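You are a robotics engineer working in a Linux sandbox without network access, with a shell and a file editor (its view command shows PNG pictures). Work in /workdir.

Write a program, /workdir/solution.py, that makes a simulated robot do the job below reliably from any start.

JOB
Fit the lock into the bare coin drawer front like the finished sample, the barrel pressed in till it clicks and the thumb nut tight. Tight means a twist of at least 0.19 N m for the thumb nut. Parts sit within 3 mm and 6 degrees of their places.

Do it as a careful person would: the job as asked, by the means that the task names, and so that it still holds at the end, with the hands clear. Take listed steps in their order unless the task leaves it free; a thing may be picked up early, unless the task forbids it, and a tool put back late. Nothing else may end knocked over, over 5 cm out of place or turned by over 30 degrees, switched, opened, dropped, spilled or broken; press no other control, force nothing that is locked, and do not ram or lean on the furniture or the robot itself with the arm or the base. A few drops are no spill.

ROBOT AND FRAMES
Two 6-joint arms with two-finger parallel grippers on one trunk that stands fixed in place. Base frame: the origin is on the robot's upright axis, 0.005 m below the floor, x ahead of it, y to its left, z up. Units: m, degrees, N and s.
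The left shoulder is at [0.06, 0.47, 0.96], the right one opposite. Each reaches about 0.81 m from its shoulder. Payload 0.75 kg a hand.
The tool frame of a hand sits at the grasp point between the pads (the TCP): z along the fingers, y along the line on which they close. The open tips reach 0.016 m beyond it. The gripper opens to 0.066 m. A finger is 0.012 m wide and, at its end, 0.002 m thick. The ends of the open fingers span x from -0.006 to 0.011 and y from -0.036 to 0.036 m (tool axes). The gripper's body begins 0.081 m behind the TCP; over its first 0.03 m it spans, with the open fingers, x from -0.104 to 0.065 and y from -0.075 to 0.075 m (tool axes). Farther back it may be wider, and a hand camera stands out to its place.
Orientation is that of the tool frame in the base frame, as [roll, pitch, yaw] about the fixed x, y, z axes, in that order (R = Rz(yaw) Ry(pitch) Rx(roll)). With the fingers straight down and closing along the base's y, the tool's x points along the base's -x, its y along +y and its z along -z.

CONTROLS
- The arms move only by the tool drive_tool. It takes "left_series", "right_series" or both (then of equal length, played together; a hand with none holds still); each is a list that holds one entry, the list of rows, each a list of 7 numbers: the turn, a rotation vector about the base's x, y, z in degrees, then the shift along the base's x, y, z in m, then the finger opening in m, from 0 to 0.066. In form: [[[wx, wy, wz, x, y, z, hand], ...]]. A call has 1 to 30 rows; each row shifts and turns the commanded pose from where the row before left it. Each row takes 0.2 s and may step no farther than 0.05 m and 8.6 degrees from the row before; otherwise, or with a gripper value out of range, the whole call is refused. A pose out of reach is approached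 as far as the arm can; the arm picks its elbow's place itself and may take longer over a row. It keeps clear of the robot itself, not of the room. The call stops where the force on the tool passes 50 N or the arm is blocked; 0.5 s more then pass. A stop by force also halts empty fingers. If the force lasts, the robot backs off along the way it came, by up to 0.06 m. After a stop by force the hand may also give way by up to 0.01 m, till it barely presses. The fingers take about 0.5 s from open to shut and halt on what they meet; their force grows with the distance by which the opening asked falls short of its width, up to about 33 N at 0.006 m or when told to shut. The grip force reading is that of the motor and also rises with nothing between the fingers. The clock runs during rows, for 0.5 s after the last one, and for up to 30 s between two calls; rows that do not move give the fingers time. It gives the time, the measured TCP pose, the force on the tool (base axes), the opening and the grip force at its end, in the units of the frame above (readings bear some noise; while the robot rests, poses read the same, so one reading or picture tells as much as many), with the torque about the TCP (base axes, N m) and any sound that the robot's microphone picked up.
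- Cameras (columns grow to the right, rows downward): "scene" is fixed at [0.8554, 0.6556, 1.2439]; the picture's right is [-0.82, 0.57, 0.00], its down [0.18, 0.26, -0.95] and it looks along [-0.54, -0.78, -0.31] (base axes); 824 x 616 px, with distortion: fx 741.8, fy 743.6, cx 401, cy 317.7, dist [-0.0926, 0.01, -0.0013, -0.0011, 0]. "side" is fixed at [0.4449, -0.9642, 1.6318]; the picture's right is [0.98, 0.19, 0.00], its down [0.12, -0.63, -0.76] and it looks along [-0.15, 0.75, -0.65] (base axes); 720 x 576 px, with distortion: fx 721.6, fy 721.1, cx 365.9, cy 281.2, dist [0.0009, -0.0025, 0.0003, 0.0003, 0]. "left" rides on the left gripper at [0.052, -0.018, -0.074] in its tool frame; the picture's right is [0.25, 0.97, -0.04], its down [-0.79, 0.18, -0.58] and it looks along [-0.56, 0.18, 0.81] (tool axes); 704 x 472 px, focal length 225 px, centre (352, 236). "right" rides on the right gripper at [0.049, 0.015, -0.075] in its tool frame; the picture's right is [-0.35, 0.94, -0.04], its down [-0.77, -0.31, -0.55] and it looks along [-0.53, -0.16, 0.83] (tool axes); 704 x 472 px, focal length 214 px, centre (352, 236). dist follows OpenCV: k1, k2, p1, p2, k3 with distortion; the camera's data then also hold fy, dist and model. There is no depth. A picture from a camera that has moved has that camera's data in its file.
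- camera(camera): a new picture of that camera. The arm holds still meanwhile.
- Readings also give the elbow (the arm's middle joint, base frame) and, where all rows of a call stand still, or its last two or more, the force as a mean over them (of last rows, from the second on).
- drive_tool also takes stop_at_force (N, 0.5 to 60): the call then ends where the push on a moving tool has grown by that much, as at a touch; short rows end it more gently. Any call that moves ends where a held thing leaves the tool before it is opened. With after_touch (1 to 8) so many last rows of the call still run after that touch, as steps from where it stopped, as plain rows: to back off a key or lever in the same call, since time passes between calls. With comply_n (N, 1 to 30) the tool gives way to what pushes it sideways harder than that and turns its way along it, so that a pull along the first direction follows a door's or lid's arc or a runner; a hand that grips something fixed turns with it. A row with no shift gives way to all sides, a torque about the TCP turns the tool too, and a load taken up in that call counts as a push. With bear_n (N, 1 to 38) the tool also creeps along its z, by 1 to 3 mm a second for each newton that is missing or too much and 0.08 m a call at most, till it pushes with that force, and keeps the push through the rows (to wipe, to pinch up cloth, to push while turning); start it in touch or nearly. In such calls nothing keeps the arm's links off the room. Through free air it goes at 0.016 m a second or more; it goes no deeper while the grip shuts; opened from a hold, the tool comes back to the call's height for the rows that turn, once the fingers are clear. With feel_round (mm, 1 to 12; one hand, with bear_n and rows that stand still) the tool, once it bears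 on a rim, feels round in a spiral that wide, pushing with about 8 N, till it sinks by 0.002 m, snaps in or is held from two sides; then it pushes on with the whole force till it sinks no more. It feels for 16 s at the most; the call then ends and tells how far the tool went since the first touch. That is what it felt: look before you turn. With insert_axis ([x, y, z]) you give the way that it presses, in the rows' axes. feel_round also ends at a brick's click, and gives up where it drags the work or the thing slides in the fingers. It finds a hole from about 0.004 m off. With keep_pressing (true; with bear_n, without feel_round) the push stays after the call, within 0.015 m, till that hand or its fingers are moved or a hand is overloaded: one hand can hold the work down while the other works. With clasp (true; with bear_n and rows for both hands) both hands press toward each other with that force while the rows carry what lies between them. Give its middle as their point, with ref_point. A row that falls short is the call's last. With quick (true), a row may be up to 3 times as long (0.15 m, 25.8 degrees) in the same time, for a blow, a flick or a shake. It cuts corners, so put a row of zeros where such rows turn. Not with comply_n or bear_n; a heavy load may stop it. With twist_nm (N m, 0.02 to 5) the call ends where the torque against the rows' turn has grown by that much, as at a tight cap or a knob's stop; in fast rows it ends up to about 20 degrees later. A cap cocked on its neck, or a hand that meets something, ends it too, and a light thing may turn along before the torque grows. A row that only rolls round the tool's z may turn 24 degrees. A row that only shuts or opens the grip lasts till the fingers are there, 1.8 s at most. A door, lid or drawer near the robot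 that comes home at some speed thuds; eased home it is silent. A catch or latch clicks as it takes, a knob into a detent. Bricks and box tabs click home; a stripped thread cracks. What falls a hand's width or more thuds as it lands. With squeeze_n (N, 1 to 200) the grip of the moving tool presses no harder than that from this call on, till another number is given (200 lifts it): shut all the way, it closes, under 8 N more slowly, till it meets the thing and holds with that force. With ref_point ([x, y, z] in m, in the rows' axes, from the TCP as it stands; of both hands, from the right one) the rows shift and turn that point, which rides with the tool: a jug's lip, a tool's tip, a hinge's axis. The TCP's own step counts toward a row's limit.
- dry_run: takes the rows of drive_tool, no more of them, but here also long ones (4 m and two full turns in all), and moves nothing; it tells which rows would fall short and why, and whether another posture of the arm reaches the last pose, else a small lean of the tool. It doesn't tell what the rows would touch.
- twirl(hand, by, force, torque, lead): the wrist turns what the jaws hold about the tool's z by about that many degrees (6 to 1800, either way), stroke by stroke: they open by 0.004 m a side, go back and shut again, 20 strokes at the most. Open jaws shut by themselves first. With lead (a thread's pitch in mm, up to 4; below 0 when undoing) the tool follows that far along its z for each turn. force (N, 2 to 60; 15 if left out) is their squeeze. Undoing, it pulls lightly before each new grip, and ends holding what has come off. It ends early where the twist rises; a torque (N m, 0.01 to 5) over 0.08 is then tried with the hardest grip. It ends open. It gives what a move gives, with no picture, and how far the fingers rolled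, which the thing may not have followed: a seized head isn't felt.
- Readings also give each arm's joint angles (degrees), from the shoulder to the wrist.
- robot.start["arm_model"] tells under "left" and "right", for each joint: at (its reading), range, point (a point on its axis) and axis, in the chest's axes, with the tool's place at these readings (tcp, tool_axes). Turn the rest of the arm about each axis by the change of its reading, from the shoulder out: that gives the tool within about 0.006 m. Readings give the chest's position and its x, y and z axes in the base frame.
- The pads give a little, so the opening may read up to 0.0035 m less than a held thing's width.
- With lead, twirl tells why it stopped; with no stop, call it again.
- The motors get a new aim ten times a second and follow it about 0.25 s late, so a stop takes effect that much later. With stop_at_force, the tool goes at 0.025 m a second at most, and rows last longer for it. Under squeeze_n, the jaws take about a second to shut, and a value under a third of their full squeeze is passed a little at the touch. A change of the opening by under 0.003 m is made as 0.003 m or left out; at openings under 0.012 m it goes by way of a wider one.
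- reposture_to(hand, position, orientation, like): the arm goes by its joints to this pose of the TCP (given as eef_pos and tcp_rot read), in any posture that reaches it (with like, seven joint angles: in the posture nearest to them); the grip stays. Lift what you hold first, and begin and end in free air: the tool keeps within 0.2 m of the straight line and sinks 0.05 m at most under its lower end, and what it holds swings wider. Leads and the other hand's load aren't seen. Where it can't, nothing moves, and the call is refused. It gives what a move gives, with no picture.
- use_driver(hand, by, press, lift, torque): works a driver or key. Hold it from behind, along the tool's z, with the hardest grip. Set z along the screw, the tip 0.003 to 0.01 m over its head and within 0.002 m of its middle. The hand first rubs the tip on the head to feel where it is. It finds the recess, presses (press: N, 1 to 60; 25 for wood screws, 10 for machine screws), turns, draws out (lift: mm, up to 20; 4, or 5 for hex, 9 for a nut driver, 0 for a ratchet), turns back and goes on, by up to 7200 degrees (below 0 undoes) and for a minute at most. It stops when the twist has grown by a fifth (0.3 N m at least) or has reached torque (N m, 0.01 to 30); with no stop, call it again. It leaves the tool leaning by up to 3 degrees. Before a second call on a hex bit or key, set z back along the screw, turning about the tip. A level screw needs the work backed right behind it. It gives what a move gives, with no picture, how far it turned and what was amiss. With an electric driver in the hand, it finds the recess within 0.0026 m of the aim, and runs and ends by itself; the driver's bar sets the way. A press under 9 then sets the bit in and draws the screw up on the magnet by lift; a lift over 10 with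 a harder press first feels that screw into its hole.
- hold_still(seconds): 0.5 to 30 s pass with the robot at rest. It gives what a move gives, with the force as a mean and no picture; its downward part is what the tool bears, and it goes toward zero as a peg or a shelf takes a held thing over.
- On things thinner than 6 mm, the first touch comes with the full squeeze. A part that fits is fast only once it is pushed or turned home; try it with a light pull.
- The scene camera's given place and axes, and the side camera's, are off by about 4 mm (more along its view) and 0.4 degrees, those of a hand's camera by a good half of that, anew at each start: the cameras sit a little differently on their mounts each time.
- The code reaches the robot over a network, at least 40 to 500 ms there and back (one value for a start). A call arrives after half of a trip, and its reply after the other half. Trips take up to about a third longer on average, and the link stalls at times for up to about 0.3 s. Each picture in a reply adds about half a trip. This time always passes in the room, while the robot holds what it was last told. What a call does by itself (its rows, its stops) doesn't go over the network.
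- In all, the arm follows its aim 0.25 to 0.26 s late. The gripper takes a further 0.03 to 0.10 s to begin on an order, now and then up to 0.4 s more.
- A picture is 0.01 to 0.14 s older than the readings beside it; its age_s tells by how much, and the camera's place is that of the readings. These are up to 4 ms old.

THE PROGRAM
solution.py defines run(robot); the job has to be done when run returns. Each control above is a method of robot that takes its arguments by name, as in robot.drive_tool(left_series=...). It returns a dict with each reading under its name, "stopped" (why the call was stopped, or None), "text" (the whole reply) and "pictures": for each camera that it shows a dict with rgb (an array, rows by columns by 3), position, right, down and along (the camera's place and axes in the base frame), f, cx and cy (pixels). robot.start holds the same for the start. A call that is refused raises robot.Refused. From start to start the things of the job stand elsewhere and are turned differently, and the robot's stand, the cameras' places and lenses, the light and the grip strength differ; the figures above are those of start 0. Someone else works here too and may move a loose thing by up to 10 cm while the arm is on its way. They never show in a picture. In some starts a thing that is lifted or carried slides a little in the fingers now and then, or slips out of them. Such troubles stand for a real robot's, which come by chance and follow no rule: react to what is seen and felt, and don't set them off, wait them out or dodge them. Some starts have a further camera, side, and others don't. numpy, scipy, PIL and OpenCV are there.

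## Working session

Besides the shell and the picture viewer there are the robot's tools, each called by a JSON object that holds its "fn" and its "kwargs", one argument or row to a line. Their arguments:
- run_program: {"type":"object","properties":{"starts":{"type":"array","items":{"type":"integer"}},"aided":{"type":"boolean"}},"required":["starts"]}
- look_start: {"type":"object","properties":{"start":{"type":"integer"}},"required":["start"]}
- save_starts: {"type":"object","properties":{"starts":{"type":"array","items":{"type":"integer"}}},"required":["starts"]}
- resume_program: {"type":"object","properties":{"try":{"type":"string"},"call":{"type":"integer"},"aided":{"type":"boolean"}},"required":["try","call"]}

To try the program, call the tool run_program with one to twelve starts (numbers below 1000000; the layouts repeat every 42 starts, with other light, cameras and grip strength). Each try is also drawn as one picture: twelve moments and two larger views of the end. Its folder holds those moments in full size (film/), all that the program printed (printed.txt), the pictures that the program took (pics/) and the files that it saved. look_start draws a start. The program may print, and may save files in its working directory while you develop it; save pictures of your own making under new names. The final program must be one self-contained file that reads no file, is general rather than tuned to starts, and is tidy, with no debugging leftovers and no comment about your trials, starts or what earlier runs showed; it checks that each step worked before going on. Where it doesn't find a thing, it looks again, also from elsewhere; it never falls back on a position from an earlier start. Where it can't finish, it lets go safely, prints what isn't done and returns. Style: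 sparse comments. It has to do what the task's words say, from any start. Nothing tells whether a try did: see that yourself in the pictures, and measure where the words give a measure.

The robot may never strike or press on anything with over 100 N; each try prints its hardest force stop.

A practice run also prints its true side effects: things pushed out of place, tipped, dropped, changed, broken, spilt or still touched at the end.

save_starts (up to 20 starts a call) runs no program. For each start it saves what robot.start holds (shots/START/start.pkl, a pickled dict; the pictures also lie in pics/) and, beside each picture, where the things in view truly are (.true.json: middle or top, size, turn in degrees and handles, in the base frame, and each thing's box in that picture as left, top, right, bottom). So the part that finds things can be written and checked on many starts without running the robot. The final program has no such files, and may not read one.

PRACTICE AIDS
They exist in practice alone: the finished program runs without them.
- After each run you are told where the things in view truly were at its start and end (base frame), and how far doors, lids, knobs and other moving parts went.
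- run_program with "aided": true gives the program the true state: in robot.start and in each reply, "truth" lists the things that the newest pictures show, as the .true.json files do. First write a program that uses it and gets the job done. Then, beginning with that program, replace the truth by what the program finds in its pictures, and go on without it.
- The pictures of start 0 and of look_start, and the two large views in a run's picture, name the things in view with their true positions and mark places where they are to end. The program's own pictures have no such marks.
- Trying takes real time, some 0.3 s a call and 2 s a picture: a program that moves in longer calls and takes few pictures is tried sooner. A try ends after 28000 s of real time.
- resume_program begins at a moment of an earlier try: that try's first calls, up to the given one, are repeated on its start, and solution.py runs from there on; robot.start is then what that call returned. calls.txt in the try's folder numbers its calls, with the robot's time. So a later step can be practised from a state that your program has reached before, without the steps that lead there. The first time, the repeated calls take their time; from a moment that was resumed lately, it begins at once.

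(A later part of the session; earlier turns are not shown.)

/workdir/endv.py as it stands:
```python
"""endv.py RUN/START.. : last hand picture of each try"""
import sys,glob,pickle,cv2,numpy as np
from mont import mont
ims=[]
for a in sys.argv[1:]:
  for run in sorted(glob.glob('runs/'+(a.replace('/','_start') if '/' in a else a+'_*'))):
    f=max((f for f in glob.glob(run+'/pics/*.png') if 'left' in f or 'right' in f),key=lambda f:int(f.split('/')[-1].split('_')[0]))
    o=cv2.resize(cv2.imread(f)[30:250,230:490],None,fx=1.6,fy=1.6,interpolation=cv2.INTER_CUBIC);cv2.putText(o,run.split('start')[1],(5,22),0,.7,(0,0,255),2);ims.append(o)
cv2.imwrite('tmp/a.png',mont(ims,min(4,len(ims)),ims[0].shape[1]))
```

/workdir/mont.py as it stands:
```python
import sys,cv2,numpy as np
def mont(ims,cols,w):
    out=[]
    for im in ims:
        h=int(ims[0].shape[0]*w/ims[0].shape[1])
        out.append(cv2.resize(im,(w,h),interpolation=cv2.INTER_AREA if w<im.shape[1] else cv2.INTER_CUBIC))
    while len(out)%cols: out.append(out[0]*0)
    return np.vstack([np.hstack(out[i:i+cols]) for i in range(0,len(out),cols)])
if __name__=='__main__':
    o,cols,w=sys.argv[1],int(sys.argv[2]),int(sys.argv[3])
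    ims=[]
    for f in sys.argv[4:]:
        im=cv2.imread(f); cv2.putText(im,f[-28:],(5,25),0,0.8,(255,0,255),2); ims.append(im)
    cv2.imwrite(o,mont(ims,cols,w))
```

```bash
cd /workdir && md5sum solution.py old/final_046.py runs/047_start233/solution.py && python endv.py 047 2>&1 | tail -1; grep -c "fingers" runs/04[67]_start*/printed.txt | grep -v ":0"; cat runs/04[67]_start*/printed.txt | grep -c "is fitted"; cat runs/04[67]_start*/printed.txt | grep -oE "0\.[0-9]+ N" | sort | sed -n '1p;$p'; grep -n "#" solution.py | grep -v "# ---" | cut -c1-150
```

```text
0ef013feac915989629d0c01d69dbbb1  solution.py
0ef013feac915989629d0c01d69dbbb1  old/final_046.py
0ef013feac915989629d0c01d69dbbb1  runs/047_start233/solution.py
runs/046_start212/printed.txt:1
runs/046_start218/printed.txt:2
runs/046_start219/printed.txt:1
runs/047_start222/printed.txt:1
runs/047_start223/printed.txt:1
runs/047_start229/printed.txt:2
24
0.38 N
0.52 N
20:# The lock's design at nominal size; its true scale is measured.
124:        self.samples = np.zeros((0, 7))  # point, half step along the edge, free margin needed
484:# A part that is not upright is taken at its handle, if any, and put down after a righting turn.
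486:LEAN = 37 * DEG  # at a handle the hand leans by this much, first one way and then the other
500:        self.needed = SEEN  # the score at which it counts as being where it is expected
523:        self.doubts = []  # places where it only seemed to lie
634:            # Blur changes the apparent size a little, and so the apparent distance.
702:    REACH = 592.0  # shoulder to wrist, a little short of stretched out
704:    TOUCH = 7.0  # N, more than friction explains
705:    STIFFNESS = np.array([43, 265, 227, 10, 37, 10]) * 1e3  # N mm per radian
784:        # Joint friction shows mostly as a force along the arm, so take the part across it.
979:TILTS = np.array([-36, -30, -24, -18, -12, -6, 0, 7, 14, 20]) * DEG  # below 0 lowers the camera
980:SIGHT = np.array([-0.185, 0.0, 1.0])  # in the tool frame, a hand camera's clear line of sight
981:HANDOVER = 4.0  # planning cost of putting a part down and taking it again
982:EASY_REACH = 555.0  # from a shoulder to a hand that points straight down
983:NUT_GRIP = 6.0  # how far the fingertips stay above the nut's foot
984:TIGHT = 0.3  # N m as read, with the wrist's friction and noise
1038:        self.push = 20.0  # N on the nut while it is drawn tight
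1040:        self.rails = None  # the pose of the cam on its rests in the tray
1041:        self.bare = np.zeros((0, 2))  # points that are known to be well on the table
1565:            # A finger has come down on something beside the part.
1593:        # The pads centre the part and square it to their faces.
1695:            # A bar comes down short of its stop and is pushed up to it afterwards.
1821:            # Its thread may have caught, so lifting it would pull the barrel out.
1906:        # Any lower, the fingertips would turn the cam and add to the twist.
1915:            # The push keeps the front from turning along, but too much slides the pads down the nut.
1924:            # Take the strain off and bring the barrel back to the middle of its play.
```

View /workdir/tmp/a.png

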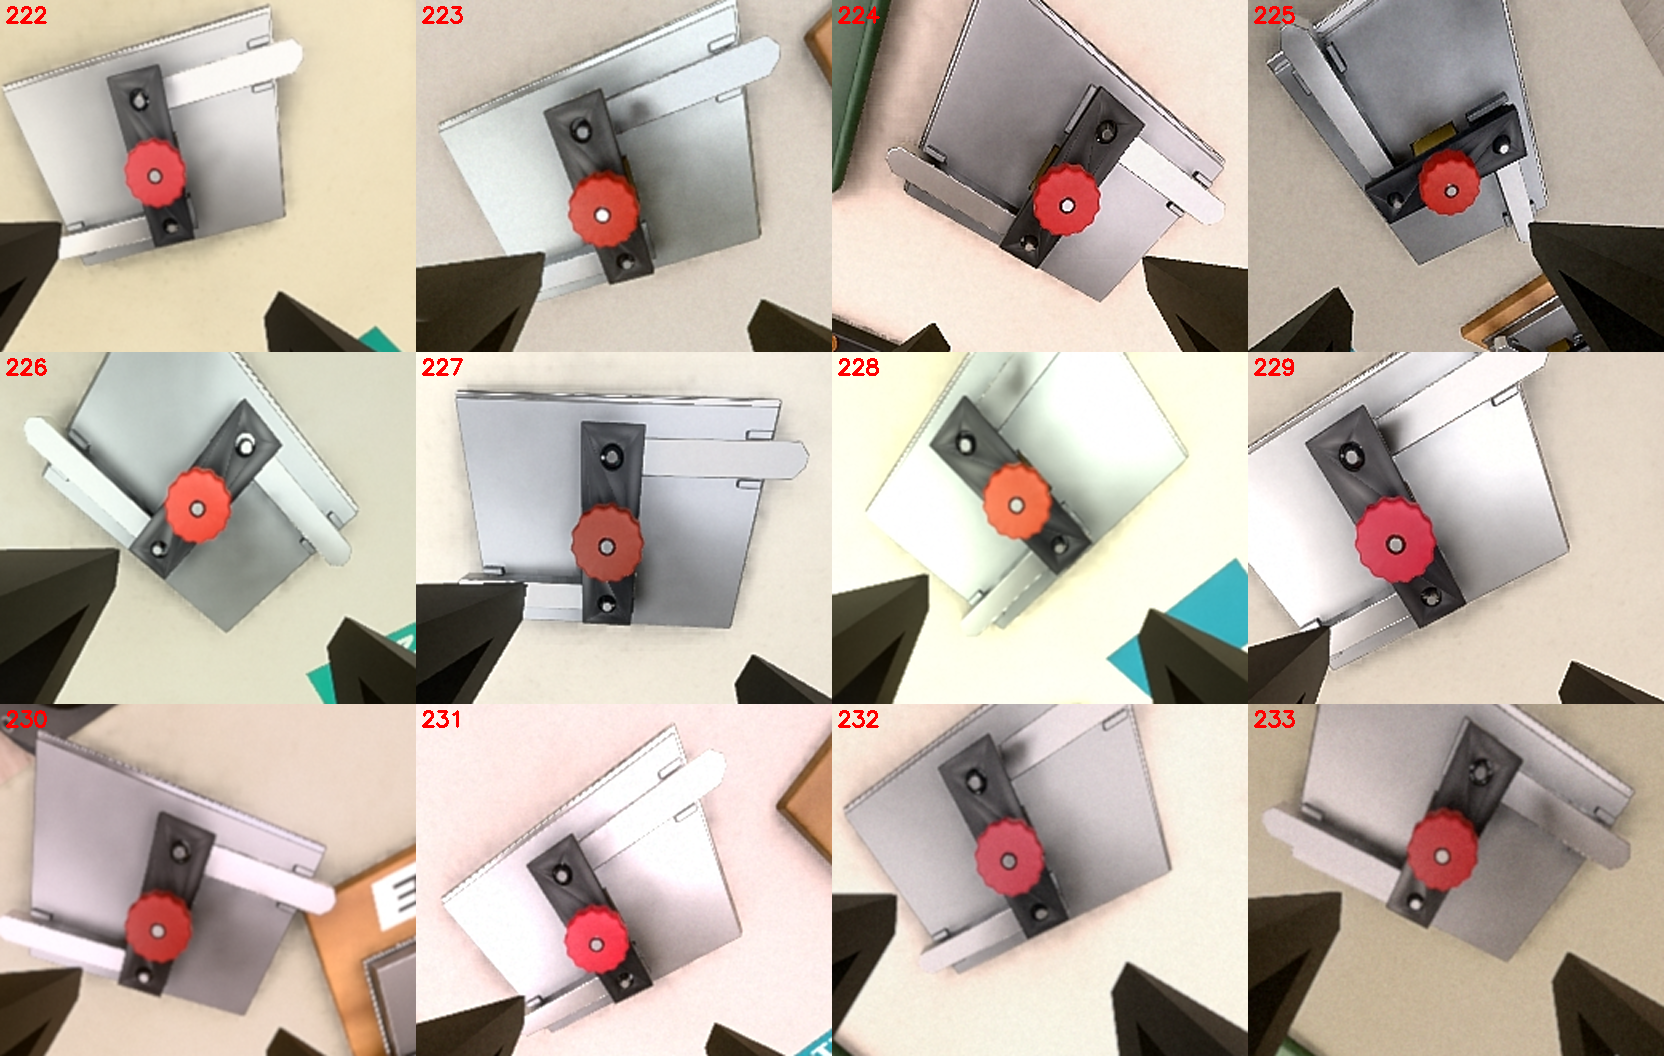

